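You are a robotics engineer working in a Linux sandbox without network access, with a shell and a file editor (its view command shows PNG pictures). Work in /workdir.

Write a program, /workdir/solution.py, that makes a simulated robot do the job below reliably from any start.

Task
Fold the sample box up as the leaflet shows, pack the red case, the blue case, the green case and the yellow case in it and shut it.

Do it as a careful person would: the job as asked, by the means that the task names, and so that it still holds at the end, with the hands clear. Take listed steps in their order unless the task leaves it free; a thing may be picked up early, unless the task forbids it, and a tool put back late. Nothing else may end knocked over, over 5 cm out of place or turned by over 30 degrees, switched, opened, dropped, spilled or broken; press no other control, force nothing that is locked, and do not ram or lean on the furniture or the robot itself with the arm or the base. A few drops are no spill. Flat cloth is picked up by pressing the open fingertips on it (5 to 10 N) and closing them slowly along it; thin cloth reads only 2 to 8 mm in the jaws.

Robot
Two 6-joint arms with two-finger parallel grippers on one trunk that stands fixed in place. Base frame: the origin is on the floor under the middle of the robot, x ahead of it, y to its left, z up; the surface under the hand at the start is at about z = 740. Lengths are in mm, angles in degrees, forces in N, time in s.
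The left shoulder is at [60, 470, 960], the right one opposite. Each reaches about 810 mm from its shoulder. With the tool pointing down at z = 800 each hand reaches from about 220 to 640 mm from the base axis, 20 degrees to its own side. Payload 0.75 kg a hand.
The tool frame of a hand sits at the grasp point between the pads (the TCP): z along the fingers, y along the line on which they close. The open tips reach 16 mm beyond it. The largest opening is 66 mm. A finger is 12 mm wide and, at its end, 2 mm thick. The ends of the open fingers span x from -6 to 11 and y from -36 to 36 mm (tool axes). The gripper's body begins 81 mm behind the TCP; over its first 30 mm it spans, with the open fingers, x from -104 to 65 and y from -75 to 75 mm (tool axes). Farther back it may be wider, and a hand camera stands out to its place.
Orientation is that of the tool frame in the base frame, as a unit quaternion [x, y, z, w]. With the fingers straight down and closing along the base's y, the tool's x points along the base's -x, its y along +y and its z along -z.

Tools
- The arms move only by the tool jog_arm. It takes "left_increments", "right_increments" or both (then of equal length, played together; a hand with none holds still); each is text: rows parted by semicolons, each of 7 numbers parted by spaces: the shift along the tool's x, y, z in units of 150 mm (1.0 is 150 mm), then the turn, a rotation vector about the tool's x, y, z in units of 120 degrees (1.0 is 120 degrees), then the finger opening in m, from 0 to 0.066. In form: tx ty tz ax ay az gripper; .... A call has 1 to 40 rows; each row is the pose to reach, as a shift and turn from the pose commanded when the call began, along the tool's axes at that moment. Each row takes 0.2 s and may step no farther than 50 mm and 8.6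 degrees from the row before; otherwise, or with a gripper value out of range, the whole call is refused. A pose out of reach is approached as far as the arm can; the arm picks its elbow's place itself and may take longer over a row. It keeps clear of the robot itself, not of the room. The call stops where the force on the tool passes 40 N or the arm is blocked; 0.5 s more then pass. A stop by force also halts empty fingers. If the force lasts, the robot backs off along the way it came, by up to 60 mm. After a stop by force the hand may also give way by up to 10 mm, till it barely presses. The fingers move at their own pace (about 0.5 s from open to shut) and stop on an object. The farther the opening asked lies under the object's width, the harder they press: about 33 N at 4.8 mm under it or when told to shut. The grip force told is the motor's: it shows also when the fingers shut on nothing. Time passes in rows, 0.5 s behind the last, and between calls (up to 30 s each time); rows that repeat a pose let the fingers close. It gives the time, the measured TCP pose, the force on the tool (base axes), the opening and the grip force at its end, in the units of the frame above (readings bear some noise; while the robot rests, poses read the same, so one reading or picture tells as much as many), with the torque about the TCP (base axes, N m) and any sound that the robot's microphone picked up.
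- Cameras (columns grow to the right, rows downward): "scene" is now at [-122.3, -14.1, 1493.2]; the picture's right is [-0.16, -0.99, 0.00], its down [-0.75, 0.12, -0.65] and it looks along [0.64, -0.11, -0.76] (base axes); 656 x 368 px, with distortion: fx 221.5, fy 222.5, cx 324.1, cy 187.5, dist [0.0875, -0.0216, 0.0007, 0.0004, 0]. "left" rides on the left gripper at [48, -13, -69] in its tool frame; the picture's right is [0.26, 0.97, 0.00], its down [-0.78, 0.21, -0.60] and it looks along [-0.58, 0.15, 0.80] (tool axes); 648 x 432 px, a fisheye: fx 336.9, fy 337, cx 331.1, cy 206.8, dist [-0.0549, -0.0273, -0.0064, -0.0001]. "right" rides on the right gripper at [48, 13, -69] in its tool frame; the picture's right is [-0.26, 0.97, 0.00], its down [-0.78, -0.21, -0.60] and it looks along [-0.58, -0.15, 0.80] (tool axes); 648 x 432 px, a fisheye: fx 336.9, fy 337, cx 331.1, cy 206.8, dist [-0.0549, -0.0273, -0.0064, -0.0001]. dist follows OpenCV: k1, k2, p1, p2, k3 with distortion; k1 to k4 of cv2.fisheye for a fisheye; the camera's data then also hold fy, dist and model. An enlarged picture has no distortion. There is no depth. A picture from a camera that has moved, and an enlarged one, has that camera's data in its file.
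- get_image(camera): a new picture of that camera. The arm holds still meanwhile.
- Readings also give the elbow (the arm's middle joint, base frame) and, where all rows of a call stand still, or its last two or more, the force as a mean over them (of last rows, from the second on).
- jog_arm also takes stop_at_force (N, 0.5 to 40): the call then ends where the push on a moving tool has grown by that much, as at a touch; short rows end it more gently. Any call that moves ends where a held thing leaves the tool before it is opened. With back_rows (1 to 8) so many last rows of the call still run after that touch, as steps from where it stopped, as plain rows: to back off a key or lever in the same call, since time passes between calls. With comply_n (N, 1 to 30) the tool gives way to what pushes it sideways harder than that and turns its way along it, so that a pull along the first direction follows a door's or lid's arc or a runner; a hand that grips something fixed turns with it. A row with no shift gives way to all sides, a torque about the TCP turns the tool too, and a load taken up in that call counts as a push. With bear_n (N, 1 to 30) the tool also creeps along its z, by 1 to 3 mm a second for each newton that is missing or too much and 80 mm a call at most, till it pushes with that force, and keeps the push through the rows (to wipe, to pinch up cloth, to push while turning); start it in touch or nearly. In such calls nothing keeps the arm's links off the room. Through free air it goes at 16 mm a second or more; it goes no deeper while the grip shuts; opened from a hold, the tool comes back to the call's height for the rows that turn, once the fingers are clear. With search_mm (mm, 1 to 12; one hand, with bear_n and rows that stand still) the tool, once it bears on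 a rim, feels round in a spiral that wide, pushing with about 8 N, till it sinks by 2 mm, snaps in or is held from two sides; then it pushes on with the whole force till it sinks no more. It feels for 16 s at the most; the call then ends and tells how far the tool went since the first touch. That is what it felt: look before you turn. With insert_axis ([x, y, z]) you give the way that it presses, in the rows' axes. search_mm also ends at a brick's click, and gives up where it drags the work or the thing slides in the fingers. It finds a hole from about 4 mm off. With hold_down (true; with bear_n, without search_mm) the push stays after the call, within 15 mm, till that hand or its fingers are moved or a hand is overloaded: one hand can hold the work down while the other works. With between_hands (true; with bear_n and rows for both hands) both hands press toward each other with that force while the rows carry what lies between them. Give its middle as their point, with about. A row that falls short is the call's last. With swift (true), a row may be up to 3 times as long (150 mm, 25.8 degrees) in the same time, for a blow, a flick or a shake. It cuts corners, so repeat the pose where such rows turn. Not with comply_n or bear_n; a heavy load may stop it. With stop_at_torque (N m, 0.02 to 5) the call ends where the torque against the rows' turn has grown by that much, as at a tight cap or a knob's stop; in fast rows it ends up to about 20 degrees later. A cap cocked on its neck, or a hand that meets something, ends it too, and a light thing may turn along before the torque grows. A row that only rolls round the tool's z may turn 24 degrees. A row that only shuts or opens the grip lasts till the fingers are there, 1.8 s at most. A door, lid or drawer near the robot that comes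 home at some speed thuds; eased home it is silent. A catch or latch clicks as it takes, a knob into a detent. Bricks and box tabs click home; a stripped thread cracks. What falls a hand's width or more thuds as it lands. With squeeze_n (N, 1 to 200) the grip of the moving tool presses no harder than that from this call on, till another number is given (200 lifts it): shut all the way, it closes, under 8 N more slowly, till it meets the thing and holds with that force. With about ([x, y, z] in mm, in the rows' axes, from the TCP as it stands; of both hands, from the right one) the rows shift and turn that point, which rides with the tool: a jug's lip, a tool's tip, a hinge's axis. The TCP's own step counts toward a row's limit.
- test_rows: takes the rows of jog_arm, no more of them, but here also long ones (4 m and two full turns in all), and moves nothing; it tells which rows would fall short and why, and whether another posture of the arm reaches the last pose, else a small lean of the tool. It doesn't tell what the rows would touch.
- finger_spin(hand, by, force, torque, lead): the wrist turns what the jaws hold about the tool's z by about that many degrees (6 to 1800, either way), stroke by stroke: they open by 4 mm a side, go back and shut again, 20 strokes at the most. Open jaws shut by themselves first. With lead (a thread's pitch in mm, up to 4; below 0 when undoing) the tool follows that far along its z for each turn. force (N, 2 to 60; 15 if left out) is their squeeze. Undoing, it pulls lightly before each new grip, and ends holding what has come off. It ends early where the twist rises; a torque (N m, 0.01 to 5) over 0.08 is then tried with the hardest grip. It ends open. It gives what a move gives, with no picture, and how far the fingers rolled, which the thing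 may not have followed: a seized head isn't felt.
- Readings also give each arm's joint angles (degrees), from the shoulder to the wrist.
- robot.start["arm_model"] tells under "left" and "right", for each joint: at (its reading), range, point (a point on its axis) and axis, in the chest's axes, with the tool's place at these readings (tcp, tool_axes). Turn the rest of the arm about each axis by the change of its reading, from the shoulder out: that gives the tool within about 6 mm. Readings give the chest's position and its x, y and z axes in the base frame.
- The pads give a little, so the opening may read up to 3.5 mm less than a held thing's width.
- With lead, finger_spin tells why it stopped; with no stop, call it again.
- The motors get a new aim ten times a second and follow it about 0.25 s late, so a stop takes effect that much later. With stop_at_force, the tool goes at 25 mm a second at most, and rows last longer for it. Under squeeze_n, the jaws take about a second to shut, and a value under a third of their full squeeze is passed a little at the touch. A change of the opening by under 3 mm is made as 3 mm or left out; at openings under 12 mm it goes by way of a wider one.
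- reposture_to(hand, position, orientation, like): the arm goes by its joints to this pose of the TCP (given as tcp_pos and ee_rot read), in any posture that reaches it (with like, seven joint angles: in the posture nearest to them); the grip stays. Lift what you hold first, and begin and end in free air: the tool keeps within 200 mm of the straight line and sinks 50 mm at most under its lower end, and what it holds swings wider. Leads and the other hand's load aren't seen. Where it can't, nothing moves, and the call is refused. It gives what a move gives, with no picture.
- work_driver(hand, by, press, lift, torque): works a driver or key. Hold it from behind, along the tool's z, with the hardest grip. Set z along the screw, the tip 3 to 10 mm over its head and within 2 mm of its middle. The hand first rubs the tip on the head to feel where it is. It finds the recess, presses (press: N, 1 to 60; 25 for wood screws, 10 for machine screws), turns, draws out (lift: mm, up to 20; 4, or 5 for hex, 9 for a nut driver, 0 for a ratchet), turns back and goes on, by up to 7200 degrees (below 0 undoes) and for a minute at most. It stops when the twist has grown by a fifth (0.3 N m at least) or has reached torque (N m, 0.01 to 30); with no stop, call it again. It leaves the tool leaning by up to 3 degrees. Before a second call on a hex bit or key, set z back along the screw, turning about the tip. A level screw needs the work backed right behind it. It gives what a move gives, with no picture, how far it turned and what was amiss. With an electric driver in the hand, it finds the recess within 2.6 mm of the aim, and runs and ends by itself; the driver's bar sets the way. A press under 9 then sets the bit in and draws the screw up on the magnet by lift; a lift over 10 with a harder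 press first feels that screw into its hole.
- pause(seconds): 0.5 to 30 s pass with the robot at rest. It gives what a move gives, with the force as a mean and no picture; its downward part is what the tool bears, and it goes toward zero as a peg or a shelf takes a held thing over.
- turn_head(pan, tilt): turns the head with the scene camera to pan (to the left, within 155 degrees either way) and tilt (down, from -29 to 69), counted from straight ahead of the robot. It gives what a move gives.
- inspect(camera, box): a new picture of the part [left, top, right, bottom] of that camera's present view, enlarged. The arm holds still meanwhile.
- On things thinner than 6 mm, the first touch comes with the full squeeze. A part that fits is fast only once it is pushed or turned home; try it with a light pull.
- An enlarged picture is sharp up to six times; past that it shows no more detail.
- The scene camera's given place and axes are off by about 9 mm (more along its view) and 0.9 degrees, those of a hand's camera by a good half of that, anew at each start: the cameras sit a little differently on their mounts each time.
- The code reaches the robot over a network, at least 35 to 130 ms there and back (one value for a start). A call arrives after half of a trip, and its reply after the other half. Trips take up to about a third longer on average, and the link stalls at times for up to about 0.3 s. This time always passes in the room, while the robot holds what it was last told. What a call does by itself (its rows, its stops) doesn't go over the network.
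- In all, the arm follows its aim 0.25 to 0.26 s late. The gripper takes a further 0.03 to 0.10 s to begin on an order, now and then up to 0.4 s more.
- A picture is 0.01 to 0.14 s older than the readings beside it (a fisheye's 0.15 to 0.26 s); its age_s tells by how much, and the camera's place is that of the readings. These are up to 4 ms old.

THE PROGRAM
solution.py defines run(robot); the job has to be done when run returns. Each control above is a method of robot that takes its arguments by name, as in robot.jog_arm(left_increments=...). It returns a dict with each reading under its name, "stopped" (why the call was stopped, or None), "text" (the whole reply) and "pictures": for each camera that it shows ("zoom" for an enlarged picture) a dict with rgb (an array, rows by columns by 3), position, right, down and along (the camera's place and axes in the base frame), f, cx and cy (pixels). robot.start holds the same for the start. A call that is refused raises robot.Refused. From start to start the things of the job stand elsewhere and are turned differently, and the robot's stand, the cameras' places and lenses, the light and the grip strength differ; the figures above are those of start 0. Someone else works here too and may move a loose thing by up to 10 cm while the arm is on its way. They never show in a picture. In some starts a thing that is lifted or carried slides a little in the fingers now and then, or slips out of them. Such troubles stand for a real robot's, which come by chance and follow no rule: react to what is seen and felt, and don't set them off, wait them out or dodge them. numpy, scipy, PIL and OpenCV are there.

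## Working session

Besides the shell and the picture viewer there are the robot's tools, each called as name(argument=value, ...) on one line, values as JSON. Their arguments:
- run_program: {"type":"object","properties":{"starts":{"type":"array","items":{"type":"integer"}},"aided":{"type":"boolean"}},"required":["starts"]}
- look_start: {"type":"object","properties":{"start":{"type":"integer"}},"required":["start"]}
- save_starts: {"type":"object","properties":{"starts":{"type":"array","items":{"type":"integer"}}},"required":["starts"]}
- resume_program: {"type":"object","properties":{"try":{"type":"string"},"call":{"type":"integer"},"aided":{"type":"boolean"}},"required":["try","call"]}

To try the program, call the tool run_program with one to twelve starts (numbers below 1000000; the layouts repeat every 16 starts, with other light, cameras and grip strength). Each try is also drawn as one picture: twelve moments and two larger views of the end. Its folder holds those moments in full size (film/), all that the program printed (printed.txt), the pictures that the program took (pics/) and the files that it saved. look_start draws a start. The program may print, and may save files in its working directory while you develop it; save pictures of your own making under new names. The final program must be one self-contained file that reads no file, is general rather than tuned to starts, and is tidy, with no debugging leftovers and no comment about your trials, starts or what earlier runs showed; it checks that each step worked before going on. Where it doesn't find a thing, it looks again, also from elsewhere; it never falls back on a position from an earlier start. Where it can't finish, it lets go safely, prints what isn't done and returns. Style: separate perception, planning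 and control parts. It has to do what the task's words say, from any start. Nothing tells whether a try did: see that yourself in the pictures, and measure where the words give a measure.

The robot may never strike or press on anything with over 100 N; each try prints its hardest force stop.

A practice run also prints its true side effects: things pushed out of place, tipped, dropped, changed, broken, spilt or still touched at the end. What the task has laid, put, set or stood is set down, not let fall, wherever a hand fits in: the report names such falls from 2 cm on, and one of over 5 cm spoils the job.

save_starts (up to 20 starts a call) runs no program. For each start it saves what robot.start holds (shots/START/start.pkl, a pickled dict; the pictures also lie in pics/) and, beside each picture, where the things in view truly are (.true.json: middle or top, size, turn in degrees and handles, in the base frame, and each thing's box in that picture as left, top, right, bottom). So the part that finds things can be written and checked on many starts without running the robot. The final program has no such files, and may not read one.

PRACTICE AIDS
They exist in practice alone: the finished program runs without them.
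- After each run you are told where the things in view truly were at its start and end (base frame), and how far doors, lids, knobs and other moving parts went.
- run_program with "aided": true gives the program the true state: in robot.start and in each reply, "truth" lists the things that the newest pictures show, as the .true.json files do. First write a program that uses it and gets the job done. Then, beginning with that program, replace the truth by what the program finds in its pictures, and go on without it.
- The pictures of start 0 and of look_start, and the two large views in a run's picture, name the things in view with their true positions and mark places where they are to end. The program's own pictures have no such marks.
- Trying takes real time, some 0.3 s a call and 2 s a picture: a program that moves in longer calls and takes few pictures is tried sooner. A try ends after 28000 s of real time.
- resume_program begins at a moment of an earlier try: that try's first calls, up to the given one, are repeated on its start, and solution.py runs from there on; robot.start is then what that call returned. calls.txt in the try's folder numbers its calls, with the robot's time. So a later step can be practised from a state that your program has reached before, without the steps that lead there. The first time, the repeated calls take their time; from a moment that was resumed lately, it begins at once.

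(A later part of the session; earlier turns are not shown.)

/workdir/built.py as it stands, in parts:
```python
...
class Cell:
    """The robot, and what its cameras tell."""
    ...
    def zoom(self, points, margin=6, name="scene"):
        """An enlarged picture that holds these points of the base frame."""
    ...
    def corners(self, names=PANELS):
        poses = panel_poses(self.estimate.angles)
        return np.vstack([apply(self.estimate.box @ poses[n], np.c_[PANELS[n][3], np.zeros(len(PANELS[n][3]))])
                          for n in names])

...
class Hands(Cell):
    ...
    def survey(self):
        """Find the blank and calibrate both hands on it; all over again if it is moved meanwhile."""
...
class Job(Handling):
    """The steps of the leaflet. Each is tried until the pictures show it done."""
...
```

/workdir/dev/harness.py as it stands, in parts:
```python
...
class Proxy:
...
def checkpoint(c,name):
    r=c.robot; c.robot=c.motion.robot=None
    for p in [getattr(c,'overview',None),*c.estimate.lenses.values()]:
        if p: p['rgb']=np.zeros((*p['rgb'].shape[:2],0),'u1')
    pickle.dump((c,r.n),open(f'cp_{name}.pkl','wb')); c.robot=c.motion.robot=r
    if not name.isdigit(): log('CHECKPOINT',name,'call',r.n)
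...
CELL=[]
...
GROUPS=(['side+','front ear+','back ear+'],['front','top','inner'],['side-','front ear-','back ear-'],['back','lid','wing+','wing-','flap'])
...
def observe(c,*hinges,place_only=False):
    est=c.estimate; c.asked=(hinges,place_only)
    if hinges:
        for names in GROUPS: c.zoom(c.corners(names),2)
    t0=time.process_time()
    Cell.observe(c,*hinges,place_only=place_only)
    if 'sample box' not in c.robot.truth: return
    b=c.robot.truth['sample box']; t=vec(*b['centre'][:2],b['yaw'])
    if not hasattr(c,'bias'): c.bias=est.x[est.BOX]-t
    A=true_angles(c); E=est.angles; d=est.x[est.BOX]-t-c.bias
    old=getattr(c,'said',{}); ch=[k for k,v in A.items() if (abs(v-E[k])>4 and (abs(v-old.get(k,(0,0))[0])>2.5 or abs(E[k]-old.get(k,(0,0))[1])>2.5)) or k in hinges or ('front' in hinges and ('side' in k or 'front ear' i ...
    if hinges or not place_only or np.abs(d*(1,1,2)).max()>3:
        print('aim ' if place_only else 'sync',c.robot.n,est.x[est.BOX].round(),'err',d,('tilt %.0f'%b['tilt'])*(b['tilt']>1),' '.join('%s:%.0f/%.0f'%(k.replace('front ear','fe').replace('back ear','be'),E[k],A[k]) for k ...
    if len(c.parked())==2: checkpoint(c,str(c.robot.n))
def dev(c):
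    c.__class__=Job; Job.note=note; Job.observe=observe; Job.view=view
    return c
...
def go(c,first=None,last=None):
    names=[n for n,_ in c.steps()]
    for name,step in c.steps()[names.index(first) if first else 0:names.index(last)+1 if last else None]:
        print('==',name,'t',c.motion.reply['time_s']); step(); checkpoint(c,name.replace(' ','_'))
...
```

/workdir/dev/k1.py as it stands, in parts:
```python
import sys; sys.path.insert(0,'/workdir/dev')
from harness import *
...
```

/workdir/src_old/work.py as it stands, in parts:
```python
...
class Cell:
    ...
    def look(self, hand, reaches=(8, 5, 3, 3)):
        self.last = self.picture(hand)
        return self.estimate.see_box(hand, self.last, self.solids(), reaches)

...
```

```bash
cd /workdir/runs; for r in 132_start72 132_start75 124_start69; do echo "#### $r"; sed -n '/== front t/,/== red/p' $r/out.txt | cut -c1-230; done
```

```text
#### 132_start72
== front t 672.3
   r touch tip [26.1 -2.3  0.5] off [ 3.1 -2.3 -1. ] F [-0.  -3.9 10.1] w 65.8 0.1  
   r draw tip [24.7 -1.3 -0.1] off [11.7 -1.3 -1.6] F [11.4 -6.5 15.2] w 66.0 0.0  
   r draw tip [23.4 -1.2  0. ] off [10.5 -1.2 -1.5] F [11.4 -4.3 13.7] w 66.0 0.3  
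   r draw tip [19.8 -0.4  0.1] off [ 6.8 -0.4 -1.4] F [ 7.6 -2.6  4.6] w 66.0 0.4  
   r draw tip [13.6 -0.5  0.5] off [ 0.6 -0.5 -1. ] F [ 3.8 -1.6  4.9] w 66.0 0.4  
   r draw tip [ 7.8 -2.4  0.6] off [-5.2 -2.4 -0.9] F [ 6.  -2.2  7.4] w 66.0 0.8  
   r press tip [16.3 -2.5  0.2] off [ 0.4 -2.5 -1.2] F [-1.5  2.6 24.3] w 65.1 0.0  
   r lift tip [17.5 -2.8  8.5] off [-0.2 -2.8 -0.6] F [ 8.  -5.7 28.1] w 56.8 13.1  
   r tilt tip [12.6 -3.7 16.8] off [ 1.2 -3.7  0.4] F [ 4.5 -5.1 29.6] w 53.0 7.6  
   r leave tip [23.2  0.9 15.8] off [1.4 0.9 0.2] F [-1.9  1.1 -1.3] w 66.0 0.1  
sync 424 [361. -42.   1.] err [-0.1 -2.1  0.1]  front:1/-0 top:7/5 inner:5/8 fe+:83/81 side-:82/83 side+:80/79 fe-:80/81
   l reach tip [ 8.6 -0.6  6.6] off [-1.2 -0.6 -0.8] F [-2.9  2.8  0.4] w 35.9 0.1  
   l pinch tip [-0.5 -0.4  7.7] off [-0.3 -0.4  1.3] F [ 3.2 -2.5  0.3] w 2.2 14.3  
   l press tip [-0.7  0.1  5.3] off [-0.5  0.1  1.4] F [ 0.5 -2.4 18.6] w 2.6 15.1  
   r stand tip [ 0.3 -1.7 54.9] off [-0.  -1.7 -0.5] F [ 2.7 -1.1  2.4] w 35.4 0.0  
   r crease tip [-9.9 -3.3 34.4] off [-3.  -3.3 -2.7] F [1.3 3.  7.5] w 22.2 3.7  
   r back tip [43.1 -0.5 53.8] off [ 1.1 -0.5 -1.5] F [-1.2  1.3 -1.4] w 39.8 0.1  
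   l leave tip [ 3.6 -0.5 55.9] off [ 1.8 -0.5  1. ] F [-0.5 -0.7 -1.1] w 20.2 0.0  
sync 456 [355. -36.  -0.] err [ 0.7 -0.1 -0.7]  front:49/49 top:64/56 inner:3/12 fe+:83/82 side-:86/87 side+:84/84 fe-:86/84
   l reach tip [ 9.6 -2.3  8.5] off [-0.2 -2.3  1.2] F [-2.3  2.   0.3] w 35.6 0.2  
   l pinch tip [-2.1  0.3  8.1] off [-2.   0.3  1.6] F [ 2.4 -1.3 -0.4] w 2.2 16.0  
   l press tip [-2.6  0.3  4.8] off [-2.5  0.3  0.9] F [ 0.5 -2.3 17.9] w 2.4 14.8  
   r stand tip [-13.3  -2.1  38. ] off [-0.3 -2.1 -1.9] F [ 1.3 -1.3  2.2] w 50.6 0.1  
   ( stopped in row 30 (right hand): the held thing left the tool; the commanded pose is now the measured one )
   r roll tip [-12.3  -1.9  14.2] off [-2.1 -1.9  0.5] F [ 4.1 -2.6  7. ] w 26.8 3.2  
   r swing tip [-9.2 -1.1 13.9] off [-4.4 -1.1 -0.4] F [-2.9  2.  -3.7] w 22.4 23.1  
   r pinch tip [-4.  -1.2 16.3] off [ 0.2 -1.2  0.3] F [-0.8  0.9 -0.6] w 8.4 22.2  
   r drag tip [-3.7 -2.6  5.3] off [ 0.5 -2.6 -6.7] F [-3.4  3.8 10.1] w 9.0 8.2 click, click 
   r leave tip [-7.1 -2.5 60.7] off [-2.9 -2.5 -1.3] F [ 0.2 -1.1 -0.9] w 28.2 0.0  
   l leave tip [ 3.9  0.1 57.8] off [2.1 0.1 2.9] F [ 0.8  0.9 -1.3] w 20.2 0.0  
sync 489 [351. -35.  -0.] err [-0.5 -1.7 -0.9]  front:91/89 top:94/82 inner:83/97 fe+:86/90 side-:88/89 side+:91/92 fe-:86/90
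   r press tip [ -2.6 -72.   47.8] off [-2.6  0.1 -0.1] F [-1.  -0.9 28.7] w 19.1 0.1  
   r leave tip [ -0.5 -69.1  73.7] off [-0.5  3.   0.8] F [ 0.8 -0.8 -1.9] w 19.6 0.2  
sync 508 [351. -35.  -0.] err [-0.5 -0.9 -0.9]  front:91/89 top:97/89 inner:80/90 fe+:86/90 side-:88/89 side+:91/92 fe-:86/90
CHECKPOINT front call 508
== red t 854.5
#### 132_start75
== front t 653.8
   r touch tip [24.6 -2.8  0.2] off [ 1.6 -2.8 -1.3] F [ 1.5 -1.8  8.2] w 65.9 0.3  
   r draw tip [23.7 -1.7  0.3] off [10.8 -1.7 -1.2] F [ 9.6 -6.  10.7] w 65.9 0.9  
   r draw tip [19.4 -1.4  0.4] off [ 6.5 -1.4 -1.1] F [ 6.4 -3.3  7.1] w 65.9 0.2  
   r draw tip [ 3.1 -5.8  1.2] off [-9.9 -5.8 -0.3] F [ 0.4 -2.2  0.5] w 65.9 0.3  
   r press tip [15.1 -4.9  0. ] off [-0.9 -4.9 -1.5] F [-2.   1.5 22.8] w 65.1 0.0  
   r lift tip [16.  -4.9  8.8] off [-1.7 -4.9 -0.3] F [ 6.4 -5.  26.3] w 56.6 15.5  
   r tilt tip [10.6 -4.6 17.5] off [-0.8 -4.6  1.2] F [ 6.4 -7.5 28.4] w 54.2 8.3  
   r leave tip [21.1  1.9 18.1] off [-0.7  1.9  2.5] F [-1.3  2.1 -1.1] w 65.5 0.0  
sync 409 [366.   1.   5.] err [ 3.  -1.7 -0.1]  front:-1/-0 top:8/11 inner:4/-0 fe-:80/82 side-:82/82 fe+:81/80 side+:80/79
   l reach tip [12.4 -3.5 10.7] off [ 2.5 -3.5  3.4] F [0.2 1.  1.3] w 36.3 0.1  
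   l pinch tip [-1.2  0.3  7.8] off [-1.   0.3  1.3] F [-0.2 -0.5 -0.3] w 2.3 16.2  
   l press tip [-1.   0.5  7.4] off [-0.9  0.5  3.5] F [-0.4  0.9 19.7] w 2.3 16.2  
   r stand tip [ 1.4  0.4 56. ] off [1.1 0.4 0.6] F [ 3.6 -1.7  2.3] w 36.3 0.2  
   r crease tip [-8.4 -1.1 37.2] off [-1.6 -1.1  0.1] F [0.3 3.4 7. ] w 22.2 6.3  
   r back tip [41.8 -1.1 57.7] off [-0.2 -1.1  2.5] F [-1.3  2.  -1.5] w 39.0 0.1  
   l leave tip [ 3.2  0.1 59.1] off [1.4 0.1 4.1] F [ 0.3  0.2 -1.1] w 20.3 0.2  
sync 439 [366.   3.   5.] err [ 1.7 -0.4 -0.1]  front:48/48 top:61/54 inner:1/8 fe-:86/84 side-:86/87 fe+:84/83 side+:87/86
   l reach tip [10.1 -1.2  5.7] off [ 0.3 -1.2 -1.7] F [-2.2  1.8  1. ] w 36.3 0.1  
   l pinch tip [-1.7  0.2  6.9] off [-1.5  0.2  0.4] F [ 1.5 -1.2 -0.1] w 2.3 16.4  
   l press tip [-1.5  0.9  5.9] off [-1.3  0.9  2. ] F [-2.2  4.4 23.2] w 2.3 15.7  
   r stand tip [-10.6  -1.9  40.2] off [ 1.8 -1.9 -2.8] F [ 3.1 -2.4  1.7] w 47.6 0.1  
   r roll tip [-12.7  -0.4  17.7] off [-2.5 -0.4  4. ] F [ 3.6 -1.8  7.8] w 27.3 2.0  
   ( stopped in row 1 (right hand): the held thing left the tool; the commanded pose is now the measured one )
   ( stopped in row 1 (right hand): the held thing left the tool; the commanded pose is now the measured one )
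   ( stopped in row 1 (right hand): the held thing left the tool; the commanded pose is now the measured one )
   r swing tip [-8.3  0.6 16.4] off [-3.5  0.6  2.1] F [-3.9  2.1 -1.3] w 19.1 23.7  
   r pinch tip [-4.6  0.6 17.7] off [-0.4  0.6  1.7] F [-2.8  1.4  0.5] w 8.6 20.5  
   r drag tip [-4.7  0.6 16.8] off [-0.5  0.6  4.8] F [-0.3 -1.5 22.3] w 8.6 20.6  
   r rock tip [-1.3  1.9 15.1] off [ 2.9  1.9 -0.9] F [ 7.4 -3.6  5.6] w 12.5 30.9 click, click 
   r leave tip [-1.7  3.6 63.7] off [2.5 3.6 1.7] F [-0.1  1.3 -0.9] w 28.5 0.1  
   l leave tip [ 2.3  0.3 55.7] off [0.4 0.3 0.8] F [ 0.2  0.4 -1.2] w 20.3 0.0  
sync 481 [365.   3.   6.] err [ 0.2 -0.8 -0.5]  front:91/89 top:93/82 inner:84/97 fe-:84/90 side-:88/89 fe+:84/90 side+:92/92
   r press tip [ -0.6 -71.   47.4] off [-0.6  1.1 -0.5] F [ 1.7 -0.3 28.4] w 19.9 0.6  
   r leave tip [ -1.1 -71.5  73.9] off [-1.1  0.6  1. ] F [-1.  -0.3 -1.4] w 19.5 0.0  
sync 500 [365.   3.   6.] err [ 0.6 -1.4 -0.5]  front:90/89 top:100/90 inner:78/89 fe-:84/90 side-:88/89 fe+:84/90 side+:92/92
CHECKPOINT front call 500
== red t 843.6
#### 124_start69
== front t 610.4
   r touch tip [22.9 -2.9  1.2] off [-0.  -2.9 -0.3] F [ 1.5 -2.4 13.7] w 65.8 0.8  
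   r draw tip [22.4 -1.9  0.5] off [ 9.5 -1.9 -1. ] F [ 8.8 -7.3 12.5] w 66.1 0.8  
   r draw tip [20.4 -1.7  0.6] off [ 7.5 -1.7 -0.9] F [ 7.9 -7.1 11.3] w 66.1 0.7  
   r draw tip [19.5 -1.6  0.7] off [ 6.6 -1.6 -0.7] F [ 8.1 -6.4 11.3] w 66.1 1.5  
   r draw tip [16.4 -1.3  0.9] off [ 3.4 -1.3 -0.6] F [ 8.6 -4.   9.7] w 66.1 1.7  
   r draw tip [15.5 -1.2  1.2] off [ 2.5 -1.2 -0.3] F [10.4 -3.4 10.6] w 66.1 1.1  
   r draw tip [-0.5 -5.4  1.2] off [-13.5  -5.4  -0.3] F [ 1.5 -2.3  1.5] w 65.8 1.3  
   r press tip [13.9 -6.4  0.5] off [-2.  -6.4 -1. ] F [ 0.3 -1.7 25.6] w 65.1 0.0  
   r lift tip [14.8 -6.1  8.8] off [-2.9 -6.1 -0.3] F [ 6.2 -8.  28.6] w 57.4 14.6  
   r tilt tip [ 9.4 -6.2 17.5] off [-2.1 -6.2  1.1] F [ 3.7 -8.4 29.5] w 53.5 8.6  
   r leave tip [23.8  2.  15.2] off [ 2.   2.  -0.4] F [-1.7  2.4 -1.9] w 66.1 0.1  
sync 369 [379. -46.   9.] err [ 2.1 -0.2  0.4]  inner:14/11 top:2/3 fe-:82/81 front:-1/-0 fe+:82/81 side-:83/83 side+:79/78
   l reach tip [ 9.3 -0.5  6.5] off [-0.6 -0.5 -0.8] F [-1.8  2.4  1.5] w 36.0 0.0  
   l pinch tip [-0.6 -0.2  6.1] off [-0.4 -0.2 -0.4] F [ 2.8 -4.   0.6] w 2.1 14.5  
   l press tip [-1.   0.2  5.6] off [-0.8  0.2  1.7] F [-1.2 -0.  19.2] w 2.1 14.4  
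   r stand tip [ 0.8  1.2 54.4] off [ 0.5  1.2 -1.1] F [ 2.6 -2.6  2.1] w 36.0 0.1  
   r crease tip [-9.  -0.5 35.7] off [-2.1 -0.5 -1.5] F [-3.4  4.8  8.3] w 22.8 7.9  
   r back tip [42.6  0.2 55.2] off [ 0.7  0.2 -0. ] F [-1.   1.2 -2. ] w 38.5 0.1  
   l leave tip [ 3.6  1.2 56. ] off [1.8 1.2 1.1] F [ 0.1 -0.7 -0.5] w 20.3 0.0  
sync 402 [379. -44.   9.] err [ 0.4  0.3 -0.2]  inner:27/20 top:39/48 fe-:82/82 front:50/47 fe+:81/82 side-:85/85 side+:84/84
   l reach tip [ 9.5 -0.4  7.3] off [-0.3 -0.4 -0.1] F [-1.9  3.4  1. ] w 37.4 0.1  
   l pinch tip [ 0.1 -0.3  7.8] off [ 0.3 -0.3  1.3] F [ 1.9 -2.3  0.1] w 2.1 23.5  
   l press tip [-0.8  0.1  7.3] off [-0.6  0.1  3.4] F [-1.   1.2 19.8] w 2.1 14.6  
   r stand tip [-11.6  -1.4  41.7] off [ 0.4 -1.4 -2.1] F [ 2.3 -2.7  1.8] w 47.9 0.0  
   r roll tip [-13.8  -1.3  16. ] off [-3.6 -1.3  2.3] F [ 1.3 -2.6  5.8] w 28.3 1.3  
   r swing tip [-10.4  -0.7  14.7] off [-5.6 -0.7  0.5] F [-2.9  1.6 -1.9] w 20.6 25.0  
   r pinch tip [-5.4 -0.6 16.2] off [-1.2 -0.6  0.2] F [-3.4  3.1 -1.4] w 8.4 23.4  
   r drag tip [-5.2 -1.3  9.7] off [-1.  -1.3 -2.3] F [-3.9  2.3 14.5] w 9.1 11.2 click, click 
   r leave tip [-4.9 -0.9 62.1] off [-0.7 -0.9  0.1] F [ 1.  -0.3 -1.1] w 27.6 0.0  
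   l leave tip [ 4.5  1.7 56. ] off [2.6 1.7 1. ] F [-0.3  0.6 -1.3] w 20.3 0.1  
sync 437 [379. -43.   9.] err [ 0.4  0.4 -0.4]  inner:78/98 top:100/80 fe-:94/90 front:88/89 fe+:82/90 side-:88/89 side+:91/92
   r press tip [ -1.2 -72.4  47.3] off [-1.2 -0.3 -0.6] F [ 1.  -0.5 29. ] w 19.9 0.1  
   r leave tip [  0.6 -71.4  73.7] off [0.6 0.7 0.8] F [-0.  -0.3 -1.2] w 19.9 0.0  
sync 454 [379. -43.   9.] err [ 0.4  0.4 -0.4]  inner:95/89 top:84/90 fe-:94/90 front:88/89 fe+:82/90 side-:88/89 side+:91/92
CHECKPOINT front call 454
== red t 789.5
```

```bash
cd /workdir; python3 - <<'E'
import ast,collections
t=ast.parse(open('built_135.py').read())
c=collections.defaultdict(list)
for n in t.body:
    if isinstance(n,(ast.FunctionDef,ast.ClassDef)): c[n.name].append(n.lineno)
    elif isinstance(n,(ast.Assign,ast.For,ast.AugAssign)):
        for tg in (n.targets if isinstance(n,ast.Assign) else [n.target]):
            for m in ast.walk(tg):
                if isinstance(m,ast.Name) and isinstance(m.ctx,ast.Store): c[m.id].append(n.lineno)
print({k:v for k,v in c.items() if len(v)>1})
E
grep -n "# dev" src/*.py | cut -c1-170; diff built.py built_135.py && echo same
```

```text
{}
src/control.py:174:                print("   RESYNC", name, gap_between(hand.goal, hand.tool))  # dev
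src/control.py:200:                print([l for l in self.reply["text"].split("\n") if "out of reach" in l])  # dev
src/control.py:205:                print("   (", stopped, ")")  # dev
src/skills.py:2:import sys  # dev
src/skills.py:69:                print("blank", place, fitting)  # dev
src/skills.py:203:            print("moved", calibrated, moved[:3])  # dev
src/skills.py:228:            self.note(stroke, run)  # dev
src/skills.py:257:        print("   sightings", sightings)  # dev
src/skills.py:302:            print("   grip", colour, name, hand.width, hand.tip - apply(pick, TIP), lean_of(pick), lean_of(put))  # dev
src/skills.py:318:            print("   put", hand.width, hand.tip - apply(put, TIP), hand.felt)  # dev
src/skills.py:357:            print("   slide", [(n[0], self.hands[n].felt, round(float(forces[n]))) for n in presses])  # dev
src/skills.py:370:        print("   slid to", est.x[est.BOX], "for", target[:2, 3], heading(target[:, 0]), len(tips), "hands")  # dev
src/skills.py:415:                print("   STOP", sys.exc_info()[1])  # dev
src/skills.py:524:            print("   roll stuck")  # dev
src/skills.py:624:            print("   lid short", short)  # dev
src/skills.py:644:            self.note(worker, "tuck")  # dev
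src/vision.py:264:        print("   match", name, best[0])  # dev
src/vision.py:465:    print("   fit", x, best)  # dev
same
```

```bash
cd /workdir; cat > dev/strip.py <<'E'
import sys,cv2,numpy as np
run=sys.argv[1]; calls=[l.split() for l in open(f'/workdir/runs/{run}/calls.txt')]
kinds={int(c[0]):c[3] for c in calls}
# full observations: four inspects in a row
obs=[n for n in sorted(kinds) if all(kinds.get(n+k)=='inspect' for k in range(4)) and kinds.get(n-1)!='inspect']
lo,hi=int(sys.argv[2]),int(sys.argv[3]); obs=[n for n in obs if lo<=n<=hi]; print(obs)
ims=[]
for n in obs[:6]:
    for k in range(3):
        im=cv2.imread(f'/workdir/runs/{run}/pics/{n+k:03d}_zoom.png')
        if im is None: im=np.zeros((300,400,3),'u1')
        im=cv2.resize((255*(im/255)**.7).astype('u1'),(440,300),interpolation=cv2.INTER_AREA); cv2.putText(im,str(n+k),(5,20),0,.7,(0,255,255),2); ims.append(im)
cv2.imwrite('/workdir/look.png',np.vstack([np.hstack(ims[i:i+3]) for i in range(0,len(ims),3)]))
E
python3 dev/strip.py 135_start101 338 440
```

```text
[340, 364, 395, 427][ WARN:0@0.036] global loadsave.cpp:275 findDecoder imread_('/workdir/runs/135_start101/pics/341_zoom.png'): can't open/read file: check file path/integrity
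[ WARN:0@0.106] global loadsave.cpp:275 findDecoder imread_('/workdir/runs/135_start101/pics/366_zoom.png'): can't open/read file: check file path/integrity
[ WARN:0@0.114] global loadsave.cpp:275 findDecoder imread_('/workdir/runs/135_start101/pics/395_zoom.png'): can't open/read file: check file path/integrity
[ WARN:0@0.118] global loadsave.cpp:275 findDecoder imread_('/workdir/runs/135_start101/pics/396_zoom.png'): can't open/read file: check file path/integrity
[ WARN:0@0.122] global loadsave.cpp:275 findDecoder imread_('/workdir/runs/135_start101/pics/397_zoom.png'): can't open/read file: check file path/integrity
[ WARN:0@0.126] global loadsave.cpp:275 findDecoder imread_('/workdir/runs/135_start101/pics/427_zoom.png'): can't open/read file: check file path/integrity
[ WARN:0@0.130] global loadsave.cpp:275 findDecoder imread_('/workdir/runs/135_start101/pics/428_zoom.png'): can't open/read file: check file path/integrity
[ WARN:0@0.134] global loadsave.cpp:275 findDecoder imread_('/workdir/runs/135_start101/pics/429_zoom.png'): can't open/read file: check file path/integrity
```

```bash
cd /workdir; python3 - <<'E'
import sys; sys.path.insert(0,'/workdir/dev')
s=open('dev/harness.py').read()
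s=s.replace("""    if hinges:
        for names in GROUPS: c.zoom(c.corners(names),2)
    t0=time.process_time()
    Cell.observe(c,*hinges,place_only=place_only)
""","""    if hinges and not LIGHT:
        for names in GROUPS: c.zoom(c.corners(names),2)
    t0=time.process_time()
    Cell.observe(c,*hinges,place_only=place_only)
    if LIGHT and 'front' in hinges:
        for names in GROUPS[:3]: c.zoom(c.corners(names),2)
""").replace("DATA=[]\n","DATA=[]\nLIGHT=[]\n",1)
open('dev/harness.py','w').write(s)
E
cat > solution.py <<'E'
import sys; sys.path.insert(0,'/workdir/dev')
from harness import *
LIGHT.append(1)
_until=Job.until
def until(s,what,done,step,tries,hinges=()): return _until(s,what,done,step,6 if 'front wall' in what else tries,hinges)
Job.until=until
@guarded
def run(robot):
    c=dev(Job(Proxy(robot))); CELL.append(c); c.survey(); checkpoint(c,'survey'); go(c,None,'front')
E
cp solution.py dev/front.py
```

```text
(no output)
```

run_program(starts=[96,101,103,99,104], aided=true)

```text
start 96: the program ran to its end; ended at 851 s after 474 calls; force stops 0; side effects: none; picture: runs/136_start96/film.png
truly, at the start (base frame, mm): sample box middle [300.0, 25.0, 741.0], turned 32.0 degrees; red case middle [375.0, -298.0, 749.0], turned -1.0 degrees; sample box inside top [299.0, 26.0, 743.0], turned 32.0 degrees; blue case middle [406.0, -189.0, 749.0], turned 119.0 degrees; green case middle [337.0, 344.0, 749.0], turned 80.0 degrees; yellow case middle [562.0, 287.0, 749.0], turned -151.0 degrees; sample box right back ear middle [344.0, 169.0, 741.0], turned to 0.0 degrees (shut 90.0, open 0.0); sample box right side middle [397.0, 86.0, 741.0], turned to 0.0 degrees (shut 90.0, open 0.0); sample box right lid wing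 middle [283.0, 246.0, 741.0], turned to 0.0 degrees (shut 90.0, open 0.0); sample box wall top middle [367.0, -81.0, 741.0], turned to -0.0 degrees (shut 90.0, open 0.0); sample box front wall middle [353.0, -59.0, 741.0], turned to -0.0 degrees (shut 90.0, open 0.0); sample box inner wall middle [381.0, -102.0, 741.0], turned to 0.0 degrees (shut 90.0, open 0.0); sample box left front ear middle [258.0, -122.0, 741.0], turned to -0.0 degrees (shut 90.0, open 0.0); sample box back wall middle [247.0, 109.0, 741.0], turned to -0.0 degrees (shut 90.0, open 0.0); sample box lid middle [197.0, 188.0, 741.0], turned to -0.0 degrees (shut 90.0, open 0.0); sample box left side middle [204.0, -36.0, 741.0], turned to 0.0 degrees (shut 90.0, open 0.0)
truly, at the end (base frame, mm): sample box middle [334.0, -2.0, 741.0], turned 12.0 degrees; red case middle [371.0, -480.0, 749.0], turned 0.0 degrees; sample box inside top [334.0, 0.0, 743.0], turned 12.0 degrees; blue case middle [372.0, -385.0, 749.0], turned 90.0 degrees; green case middle [337.0, 344.0, 749.0], turned 80.0 degrees; yellow case middle [562.0, 287.0, 749.0], turned -151.0 degrees; sample box lid flap middle [277.0, 275.0, 742.0], turned to 0.7 degrees (shut 90.0, open 0.0); sample box right lid wing middle [396.0, 211.0, 742.0], turned to 0.8 degrees (shut 90.0, open 0.0); sample box lid middle [295.0, 187.0, 742.0], turned to -0.0 degrees (shut 90.0, open 0.0); sample box left lid wing middle [193.0, 169.0, 742.0], turned to 0.9 degrees (shut 90.0, open 0.0); sample box left front ear middle [288.0, -87.0, 764.0], turned to 89.6 degrees (shut 90.0, open 0.0); sample box wall top middle [349.0, -74.0, 787.0], turned to 88.3 degrees (shut 90.0, open 0.0); sample box front wall middle [350.0, -77.0, 764.0],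 turned to 89.3 degrees (shut 90.0, open 0.0); sample box back wall middle [314.0, 95.0, 742.0], turned to 0.0 degrees (shut 90.0, open 0.0); sample box right back ear middle [383.0, 85.0, 763.0], turned to 84.8 degrees (shut 90.0, open 0.0); sample box inner wall middle [349.0, -70.0, 765.0], turned to 90.7 degrees (shut 90.0, open 0.0)
truly, parts that move: sample box right back ear turns from 90 (shut) to 0 (open) degrees: 0 at the start, -9.6 to 153.7 on the way, 84.8 at the end; sample box right side turns from 90 (shut) to 0 (open) degrees: 0 at the start, 0 to 140.6 on the way, 91.7 at the end; sample box right lid wing turns from 90 (shut) to 0 (open) degrees: 0 at the start, 0 to 1.1 on the way, 0.8 at the end; sample box wall top turns from 90 (shut) to 0 (open) degrees: -0 at the start, -0 to 97.2 on the way, 88.3 at the end; sample box front wall turns from 90 (shut) to 0 (open) degrees: -0 at the start, -0.2 to 90.6 on the way, 89.3 at the end; sample box inner wall turns from 90 (shut) to 0 (open) degrees: 0 at the start, 0 to 110 on the way, 90.7 at the end; sample box left front ear turns from 90 (shut) to 0 (open) degrees: -0 at the start, -25.4 to 141.8 on the way, 89.6 at the end; sample box back wall turns from 90 (shut) to 0 (open) degrees: -0 at the start, -0.6 to 0.4 on the way, 0 at the end

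start 101: the program ran to its end; ended at 986 s after 543 calls; force stops 2, the hardest at 43 N; side effects: none; picture: runs/136_start101/film.png
truly, at the start (base frame, mm): sample box middle [351.0, -157.0, 741.0], turned 32.0 degrees; red case middle [304.0, -405.0, 749.0], turned 62.0 degrees; sample box inside top [350.0, -155.0, 743.0], turned 32.0 degrees; blue case middle [624.0, -335.0, 749.0], turned 89.0 degrees; green case middle [291.0, 227.0, 749.0], turned -54.0 degrees; yellow case middle [491.0, 348.0, 749.0], turned -16.0 degrees; sample box right lid wing middle [336.0, 65.0, 741.0], turned to 0.0 degrees (shut 90.0, open 0.0); sample box right back ear middle [396.0, -13.0, 741.0], turned to 0.0 degrees (shut 90.0, open 0.0); sample box inner wall middle [431.0, -284.0, 741.0], turned to 0.0 degrees (shut 90.0, open 0.0); sample box wall top middle [417.0, -263.0, 741.0], turned to -0.0 degrees (shut 90.0, open 0.0); sample box front wall middle [404.0, -241.0, 741.0], turned to -0.0 degrees (shut 90.0, open 0.0); sample box lid middle [249.0, 7.0, 741.0], turned to -0.0 degrees (shut 90.0, open 0.0); sample box left front ear middle [308.0, -303.0, 741.0], turned to -0.0 degrees (shut 90.0, open 0.0); sample box lid flap middle [202.0, 83.0, 741.0], turned to 0.0 degrees (shut 90.0, open 0.0); sample box back wall middle [299.0, -72.0, 741.0], turned to -0.0 degrees (shut 90.0, open 0.0); sample box right side middle [448.0, -96.0, 741.0], turned to 0.0 degrees (shut 90.0, open 0.0)
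truly, at the end (base frame, mm): sample box middle [440.0, -60.0, 742.0], turned 15.0 degrees; red case middle [304.0, -405.0, 749.0], turned 62.0 degrees; sample box inside top [440.0, -59.0, 743.0], turned 15.0 degrees; blue case middle [624.0, -335.0, 749.0], turned 89.0 degrees; green case middle [381.0, 360.0, 749.0], turned 0.0 degrees; yellow case middle [491.0, 348.0, 749.0], turned -16.0 degrees; sample box lid flap middle [369.0, 213.0, 742.0], turned to 0.6 degrees (shut 90.0, open 0.0); sample box wall top middle [459.0, -132.0, 787.0], turned to 88.8 degrees (shut 90.0, open 0.0); sample box lid middle [392.0, 127.0, 741.0], turned to 0.0 degrees (shut 90.0, open 0.0); sample box front wall middle [460.0, -135.0, 764.0], turned to 89.3 degrees (shut 90.0, open 0.0); sample box inner wall middle [458.0, -128.0, 765.0], turned to 90.3 degrees (shut 90.0, open 0.0); sample box left lid wing middle [290.0, 103.0, 742.0], turned to 0.5 degrees (shut 90.0, open 0.0); sample box right lid wing middle [492.0, 156.0, 742.0], turned to 0.6 degrees (shut 90.0, open 0.0); sample box left side middle [352.0, -83.0, 764.0], turned to 91.7 degrees (shut 90.0, open 0.0)
truly, parts that move: sample box right lid wing turns from 90 (shut) to 0 (open) degrees: 0 at the start, 0 to 0.7 on the way, 0.6 at the end; sample box right back ear turns from 90 (shut) to 0 (open) degrees: 0 at the start, -21.7 to 152.7 on the way, 89.1 at the end; sample box inner wall turns from 90 (shut) to 0 (open) degrees: 0 at the start, 0 to 109.8 on the way, 90.3 at the end; sample box wall top turns from 90 (shut) to 0 (open) degrees: -0 at the start, -0 to 97.9 on the way, 88.8 at the end; sample box front wall turns from 90 (shut) to 0 (open) degrees: -0 at the start, -0.3 to 90.6 on the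 way, 89.3 at the end; sample box lid turns from 90 (shut) to 0 (open) degrees: -0 at the start, -0.1 to 0.6 on the way, 0 at the end; sample box left front ear turns from 90 (shut) to 0 (open) degrees: -0 at the start, -23.2 to 138.6 on the way, 89.6 at the end; sample box lid flap turns from 90 (shut) to 0 (open) degrees: 0 at the start, 0 to 0.7 on the way, 0.6 at the end

start 103: the program ran to its end; ended at 841 s after 434 calls; force stops 0; side effects: none; picture: runs/136_start103/film.png
truly, at the start (base frame, mm): sample box middle [441.0, -74.0, 741.0], turned 2.0 degrees; red case middle [447.0, -301.0, 749.0], turned 25.0 degrees; sample box inside top [441.0, -72.0, 743.0], turned 2.0 degrees; blue case middle [640.0, -215.0, 749.0], turned 4.0 degrees; green case middle [548.0, 286.0, 749.0], turned 66.0 degrees; yellow case middle [316.0, 267.0, 749.0], turned -51.0 degrees; sample box left lid wing middle [331.0, 119.0, 741.0], turned to 0.0 degrees (shut 90.0, open 0.0); sample box left back ear middle [324.0, 21.0, 741.0], turned to 0.0 degrees (shut 90.0, open 0.0); sample box lid middle [435.0, 119.0, 741.0], turned to 0.0 degrees (shut 90.0, open 0.0); sample box back wall middle [438.0, 25.0, 741.0], turned to -0.0 degrees (shut 90.0, open 0.0); sample box lid flap middle [433.0, 209.0, 741.0], turned to 0.0 degrees (shut 90.0, open 0.0); sample box left side middle [327.0, -77.0, 741.0], turned to 0.0 degrees (shut 90.0, open 0.0); sample box right lid wing middle [539.0, 125.0, 741.0], turned to 0.0 degrees (shut 90.0, open 0.0); sample box left front ear middle [330.0, -179.0, 741.0], turned to -0.0 degrees (shut 90.0, open 0.0); sample box right back ear middle [552.0, 28.0, 741.0], turned to 0.0 degrees (shut 90.0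, open 0.0); sample box front wall middle [444.0, -173.0, 741.0], turned to -0.0 degrees (shut 90.0, open 0.0)
truly, at the end (base frame, mm): sample box middle [372.0, 4.0, 742.0], turned 0.0 degrees; red case middle [378.0, -443.0, 749.0], turned 0.0 degrees; sample box inside top [372.0, 6.0, 743.0], turned 0.0 degrees; blue case middle [640.0, -215.0, 749.0], turned 4.0 degrees; green case middle [548.0, 286.0, 749.0], turned 66.0 degrees; yellow case middle [380.0, 440.0, 749.0], turned 0.0 degrees; sample box lid flap middle [374.0, 287.0, 742.0], turned to 0.4 degrees (shut 90.0, open 0.0); sample box left lid wing middle [270.0, 201.0, 742.0], turned to 0.4 degrees (shut 90.0, open 0.0); sample box lid middle [374.0, 197.0, 741.0], turned to 0.0 degrees (shut 90.0, open 0.0); sample box right lid wing middle [478.0, 199.0, 742.0], turned to 0.5 degrees (shut 90.0, open 0.0); sample box back wall middle [373.0, 103.0, 741.0], turned to -0.0 degrees (shut 90.0, open 0.0); sample box left back ear middle [306.0, 78.0, 764.0], turned to 90.1 degrees (shut 90.0, open 0.0); sample box wall top middle [372.0, -70.0, 787.0], turned to 88.7 degrees (shut 90.0, open 0.0); sample box left front ear middle [309.0, -69.0, 764.0], turned to 89.6 degrees (shut 90.0, open 0.0); sample box front wall middle [372.0, -73.0, 764.0], turned to 89.3 degrees (shut 90.0, open 0.0); sample box inner wall middle [372.0, -66.0, 765.0], turned to 90.4 degrees (shut 90.0, open 0.0)
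truly, parts that move: sample box left lid wing turns from 90 (shut) to 0 (open) degrees: 0 at the start, 0 to 0.5 on the way, 0.4 at the end; sample box left back ear turns from 90 (shut) to 0 (open) degrees: 0 at the start, -26.8 to 153.6 on the way, 90.1 at the end; sample box lid turns from 90 (shut) to 0 (open) degrees: 0 at the start, -0.3 to 0.1 on the way, 0 at the end; sample box back wall turns from 90 (shut) to 0 (open) degrees: -0 at the start, -0.5 to 0.3 on the way, -0 at the end; sample box lid flap turns from 90 (shut) to 0 (open) degrees: 0 at the start, 0 to 0.5 on the way, 0.4 at the end; sample box left side turns from 90 (shut) to 0 (open) degrees: 0 at the start, 0 to 145.7 on the way, 89.1 at the end; sample box right lid wing turns from 90 (shut) to 0 (open) degrees: 0 at the start, 0 to 0.6 on the way, 0.5 at the end; sample box left front ear turns from 90 (shut) to 0 (open) degrees: -0 at the start, -26.8 to 139.2 on the way, 89.6 at the end

start 99: the program ran to its end; ended at 1051 s after 530 calls; force stops 0; side effects: none; picture: runs/136_start99/film.png
truly, at the start (base frame, mm): sample box middle [318.0, -70.0, 741.0], turned 12.0 degrees; red case middle [396.0, -299.0, 749.0], turned 48.0 degrees; sample box inside top [317.0, -68.0, 743.0], turned 12.0 degrees; blue case middle [315.0, -323.0, 749.0], turned -133.0 degrees; green case middle [308.0, 295.0, 749.0], turned 113.0 degrees; yellow case middle [446.0, 325.0, 749.0], turned 104.0 degrees; sample box inner wall middle [350.0, -217.0, 741.0], turned to 0.0 degrees (shut 90.0, open 0.0); sample box wall top middle [345.0, -192.0, 741.0], turned to -0.0 degrees (shut 90.0, open 0.0); sample box front wall middle [339.0, -167.0, 741.0], turned to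 -0.0 degrees (shut 90.0, open 0.0); sample box right front ear middle [451.0, -144.0, 741.0], turned to -0.0 degrees (shut 90.0, open 0.0); sample box back wall middle [296.0, 27.0, 741.0], turned to -0.0 degrees (shut 90.0, open 0.0); sample box lid middle [276.0, 119.0, 741.0], turned to 0.0 degrees (shut 90.0, open 0.0); sample box left back ear middle [185.0, 2.0, 741.0], turned to 0.0 degrees (shut 90.0, open 0.0); sample box left lid wing middle [174.0, 99.0, 741.0], turned to 0.0 degrees (shut 90.0, open 0.0); sample box right back ear middle [408.0, 51.0, 741.0], turned to 0.0 degrees (shut 90.0, open 0.0); sample box right lid wing middle [377.0, 144.0, 741.0], turned to 0.0 degrees (shut 90.0, open 0.0)
truly, at the end (base frame, mm): sample box middle [335.0, -57.0, 742.0], turned -2.0 degrees; red case middle [371.0, -504.0, 749.0], turned 1.0 degrees; sample box inside top [335.0, -55.0, 743.0], turned -2.0 degrees; blue case middle [451.0, -483.0, 749.0], turned -180.0 degrees; green case middle [308.0, 295.0, 749.0], turned 113.0 degrees; yellow case middle [446.0, 325.0, 749.0], turned 104.0 degrees; sample box lid flap middle [344.0, 226.0, 742.0], turned to 0.4 degrees (shut 90.0, open 0.0); sample box wall top middle [331.0, -160.0, 781.0], turned to 45.0 degrees (shut 90.0, open 0.0); sample box inner wall middle [332.0, -138.0, 788.0], turned to 70.9 degrees (shut 90.0, open 0.0); sample box front wall middle [332.0, -147.0, 759.0], turned to 52.2 degrees (shut 90.0, open 0.0); sample box left lid wing middle [237.0, 143.0, 742.0], turned to 0.3 degrees (shut 90.0, open 0.0); sample box left front ear middle [267.0, -131.0, 766.0], turned to 83.8 degrees (shut 90.0, open 0.0); sample box lid middle [341.0, 137.0, 742.0], turned to -0.1 degrees (shut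 90.0, open 0.0); sample box right front ear middle [397.0, -135.0, 766.0], turned to 83.8 degrees (shut 90.0, open 0.0); sample box right lid wing middle [445.0, 136.0, 742.0], turned to 0.5 degrees (shut 90.0, open 0.0); notebook middle [666.0, 540.0, 774.0], turned -95.0 degrees
truly, parts that move: sample box inner wall turns from 90 (shut) to 0 (open) degrees: 0 at the start, -0.1 to 119.5 on the way, 70.9 at the end; sample box wall top turns from 90 (shut) to 0 (open) degrees: -0 at the start, -0 to 78.2 on the way, 45 at the end; sample box front wall turns from 90 (shut) to 0 (open) degrees: -0 at the start, -0.2 to 90.6 on the way, 52.2 at the end; sample box right front ear turns from 90 (shut) to 0 (open) degrees: -0 at the start, -24.6 to 137.9 on the way, 83.8 at the end; sample box back wall turns from 90 (shut) to 0 (open) degrees: -0 at the start, -0.5 to 1.7 on the way, 0 at the end; sample box lid turns from 90 (shut) to 0 (open) degrees: 0 at the start, -0.1 to 0.2 on the way, -0.1 at the end; sample box left back ear turns from 90 (shut) to 0 (open) degrees: 0 at the start, -19.8 to 156.8 on the way, 91.7 at the end; sample box left lid wing turns from 90 (shut) to 0 (open) degrees: 0 at the start, 0 to 0.4 on the way, 0.3 at the end

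start 104: the program ran to its end; ended at 778 s after 413 calls; force stops 1, the hardest at 40 N; side effects: none; picture: runs/136_start104/film.png
truly, at the start (base frame, mm): sample box middle [363.0, -74.0, 741.0], turned -17.0 degrees; red case middle [429.0, -392.0, 749.0], turned -37.0 degrees; sample box inside top [364.0, -72.0, 743.0], turned -17.0 degrees; blue case middle [541.0, -288.0, 749.0], turned -83.0 degrees; green case middle [338.0, 269.0, 749.0], turned 91.0 degrees; yellow case middle [564.0, 254.0, 749.0], turned -135.0 degrees; sample box back wall middle [391.0, 21.0, 741.0], turned to -0.0 degrees (shut 90.0, open 0.0); sample box left back ear middle [282.0, 53.0, 741.0], turned to 0.0 degrees (shut 90.0, open 0.0); sample box left lid wing middle [319.0, 144.0, 741.0], turned to 0.0 degrees (shut 90.0, open 0.0); sample box lid middle [418.0, 111.0, 741.0], turned to 0.0 degrees (shut 90.0, open 0.0); sample box right front ear middle [444.0, -204.0, 741.0], turned to -0.0 degrees (shut 90.0, open 0.0); sample box wall top middle [328.0, -194.0, 741.0], turned to -0.0 degrees (shut 90.0, open 0.0); sample box front wall middle [335.0, -169.0, 741.0], turned to -0.0 degrees (shut 90.0, open 0.0); sample box left side middle [254.0, -42.0, 741.0], turned to 0.0 degrees (shut 90.0, open 0.0); sample box inner wall middle [321.0, -218.0, 741.0], turned to 0.0 degrees (shut 90.0, open 0.0); sample box lid flap middle [444.0, 197.0, 741.0], turned to 0.0 degrees (shut 90.0, open 0.0)
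truly, at the end (base frame, mm): sample box middle [345.0, -68.0, 741.0], turned 0.0 degrees; red case middle [429.0, -392.0, 749.0], turned -37.0 degrees; sample box inside top [345.0, -67.0, 743.0], turned 0.0 degrees; blue case middle [541.0, -288.0, 749.0], turned -83.0 degrees; green case middle [338.0, 269.0, 749.0], turned 91.0 degrees; yellow case middle [564.0, 254.0, 749.0], turned -135.0 degrees; sample box lid flap middle [343.0, 214.0, 742.0], turned to 0.5 degrees (shut 90.0, open 0.0); sample box wall top middle [346.0, -142.0, 787.0], turned to 88.4 degrees (shut 90.0, open 0.0); sample box left front ear middle [283.0, -142.0, 764.0], turned to 89.6 degrees (shut 90.0, open 0.0); sample box front wall middle [346.0, -145.0, 764.0], turned to 89.3 degrees (shut 90.0, open 0.0); sample box inner wall middle [346.0, -138.0, 765.0], turned to 90.6 degrees (shut 90.0, open 0.0); sample box right front ear middle [408.0, -141.0, 763.0], turned to 89.6 degrees (shut 90.0, open 0.0); sample box left lid wing middle [240.0, 127.0, 742.0], turned to 0.5 degrees (shut 90.0, open 0.0); sample box lid middle [344.0, 125.0, 741.0], turned to 0.0 degrees (shut 90.0, open 0.0); sample box right lid wing middle [448.0, 129.0, 742.0], turned to 0.8 degrees (shut 90.0, open 0.0); sample box left side middle [254.0, -69.0, 764.0], turned to 89.2 degrees (shut 90.0, open 0.0)
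truly, parts that move: sample box back wall turns from 90 (shut) to 0 (open) degrees: -0 at the start, -0.5 to 0.3 on the way, 0 at the end; sample box left back ear turns from 90 (shut) to 0 (open) degrees: 0 at the start, -37.3 to 154.2 on the way, 90.4 at the end; sample box left lid wing turns from 90 (shut) to 0 (open) degrees: 0 at the start, 0 to 0.6 on the way, 0.5 at the end; sample box lid turns from 90 (shut) to 0 (open) degrees: 0 at the start, -0.3 to 0.3 on the way, 0 at the end; sample box right front ear turns from 90 (shut) to 0 (open) degrees: -0 at the start, -20.8 to 140.9 on the way, 89.6 at the end; sample box wall top turns from 90 (shut) to 0 (open) degrees: -0 at the start, -0 to 97.6 on the way, 88.4 at the end; sample box front wall turns from 90 (shut) to 0 (open) degrees: -0 at the start, -0.2 to 90.6 on the way, 89.3 at the end; sample box left side turns from 90 (shut) to 0 (open) degrees: 0 at the start, -0.1 to 148.9 on the way, 89.2 at the end
```

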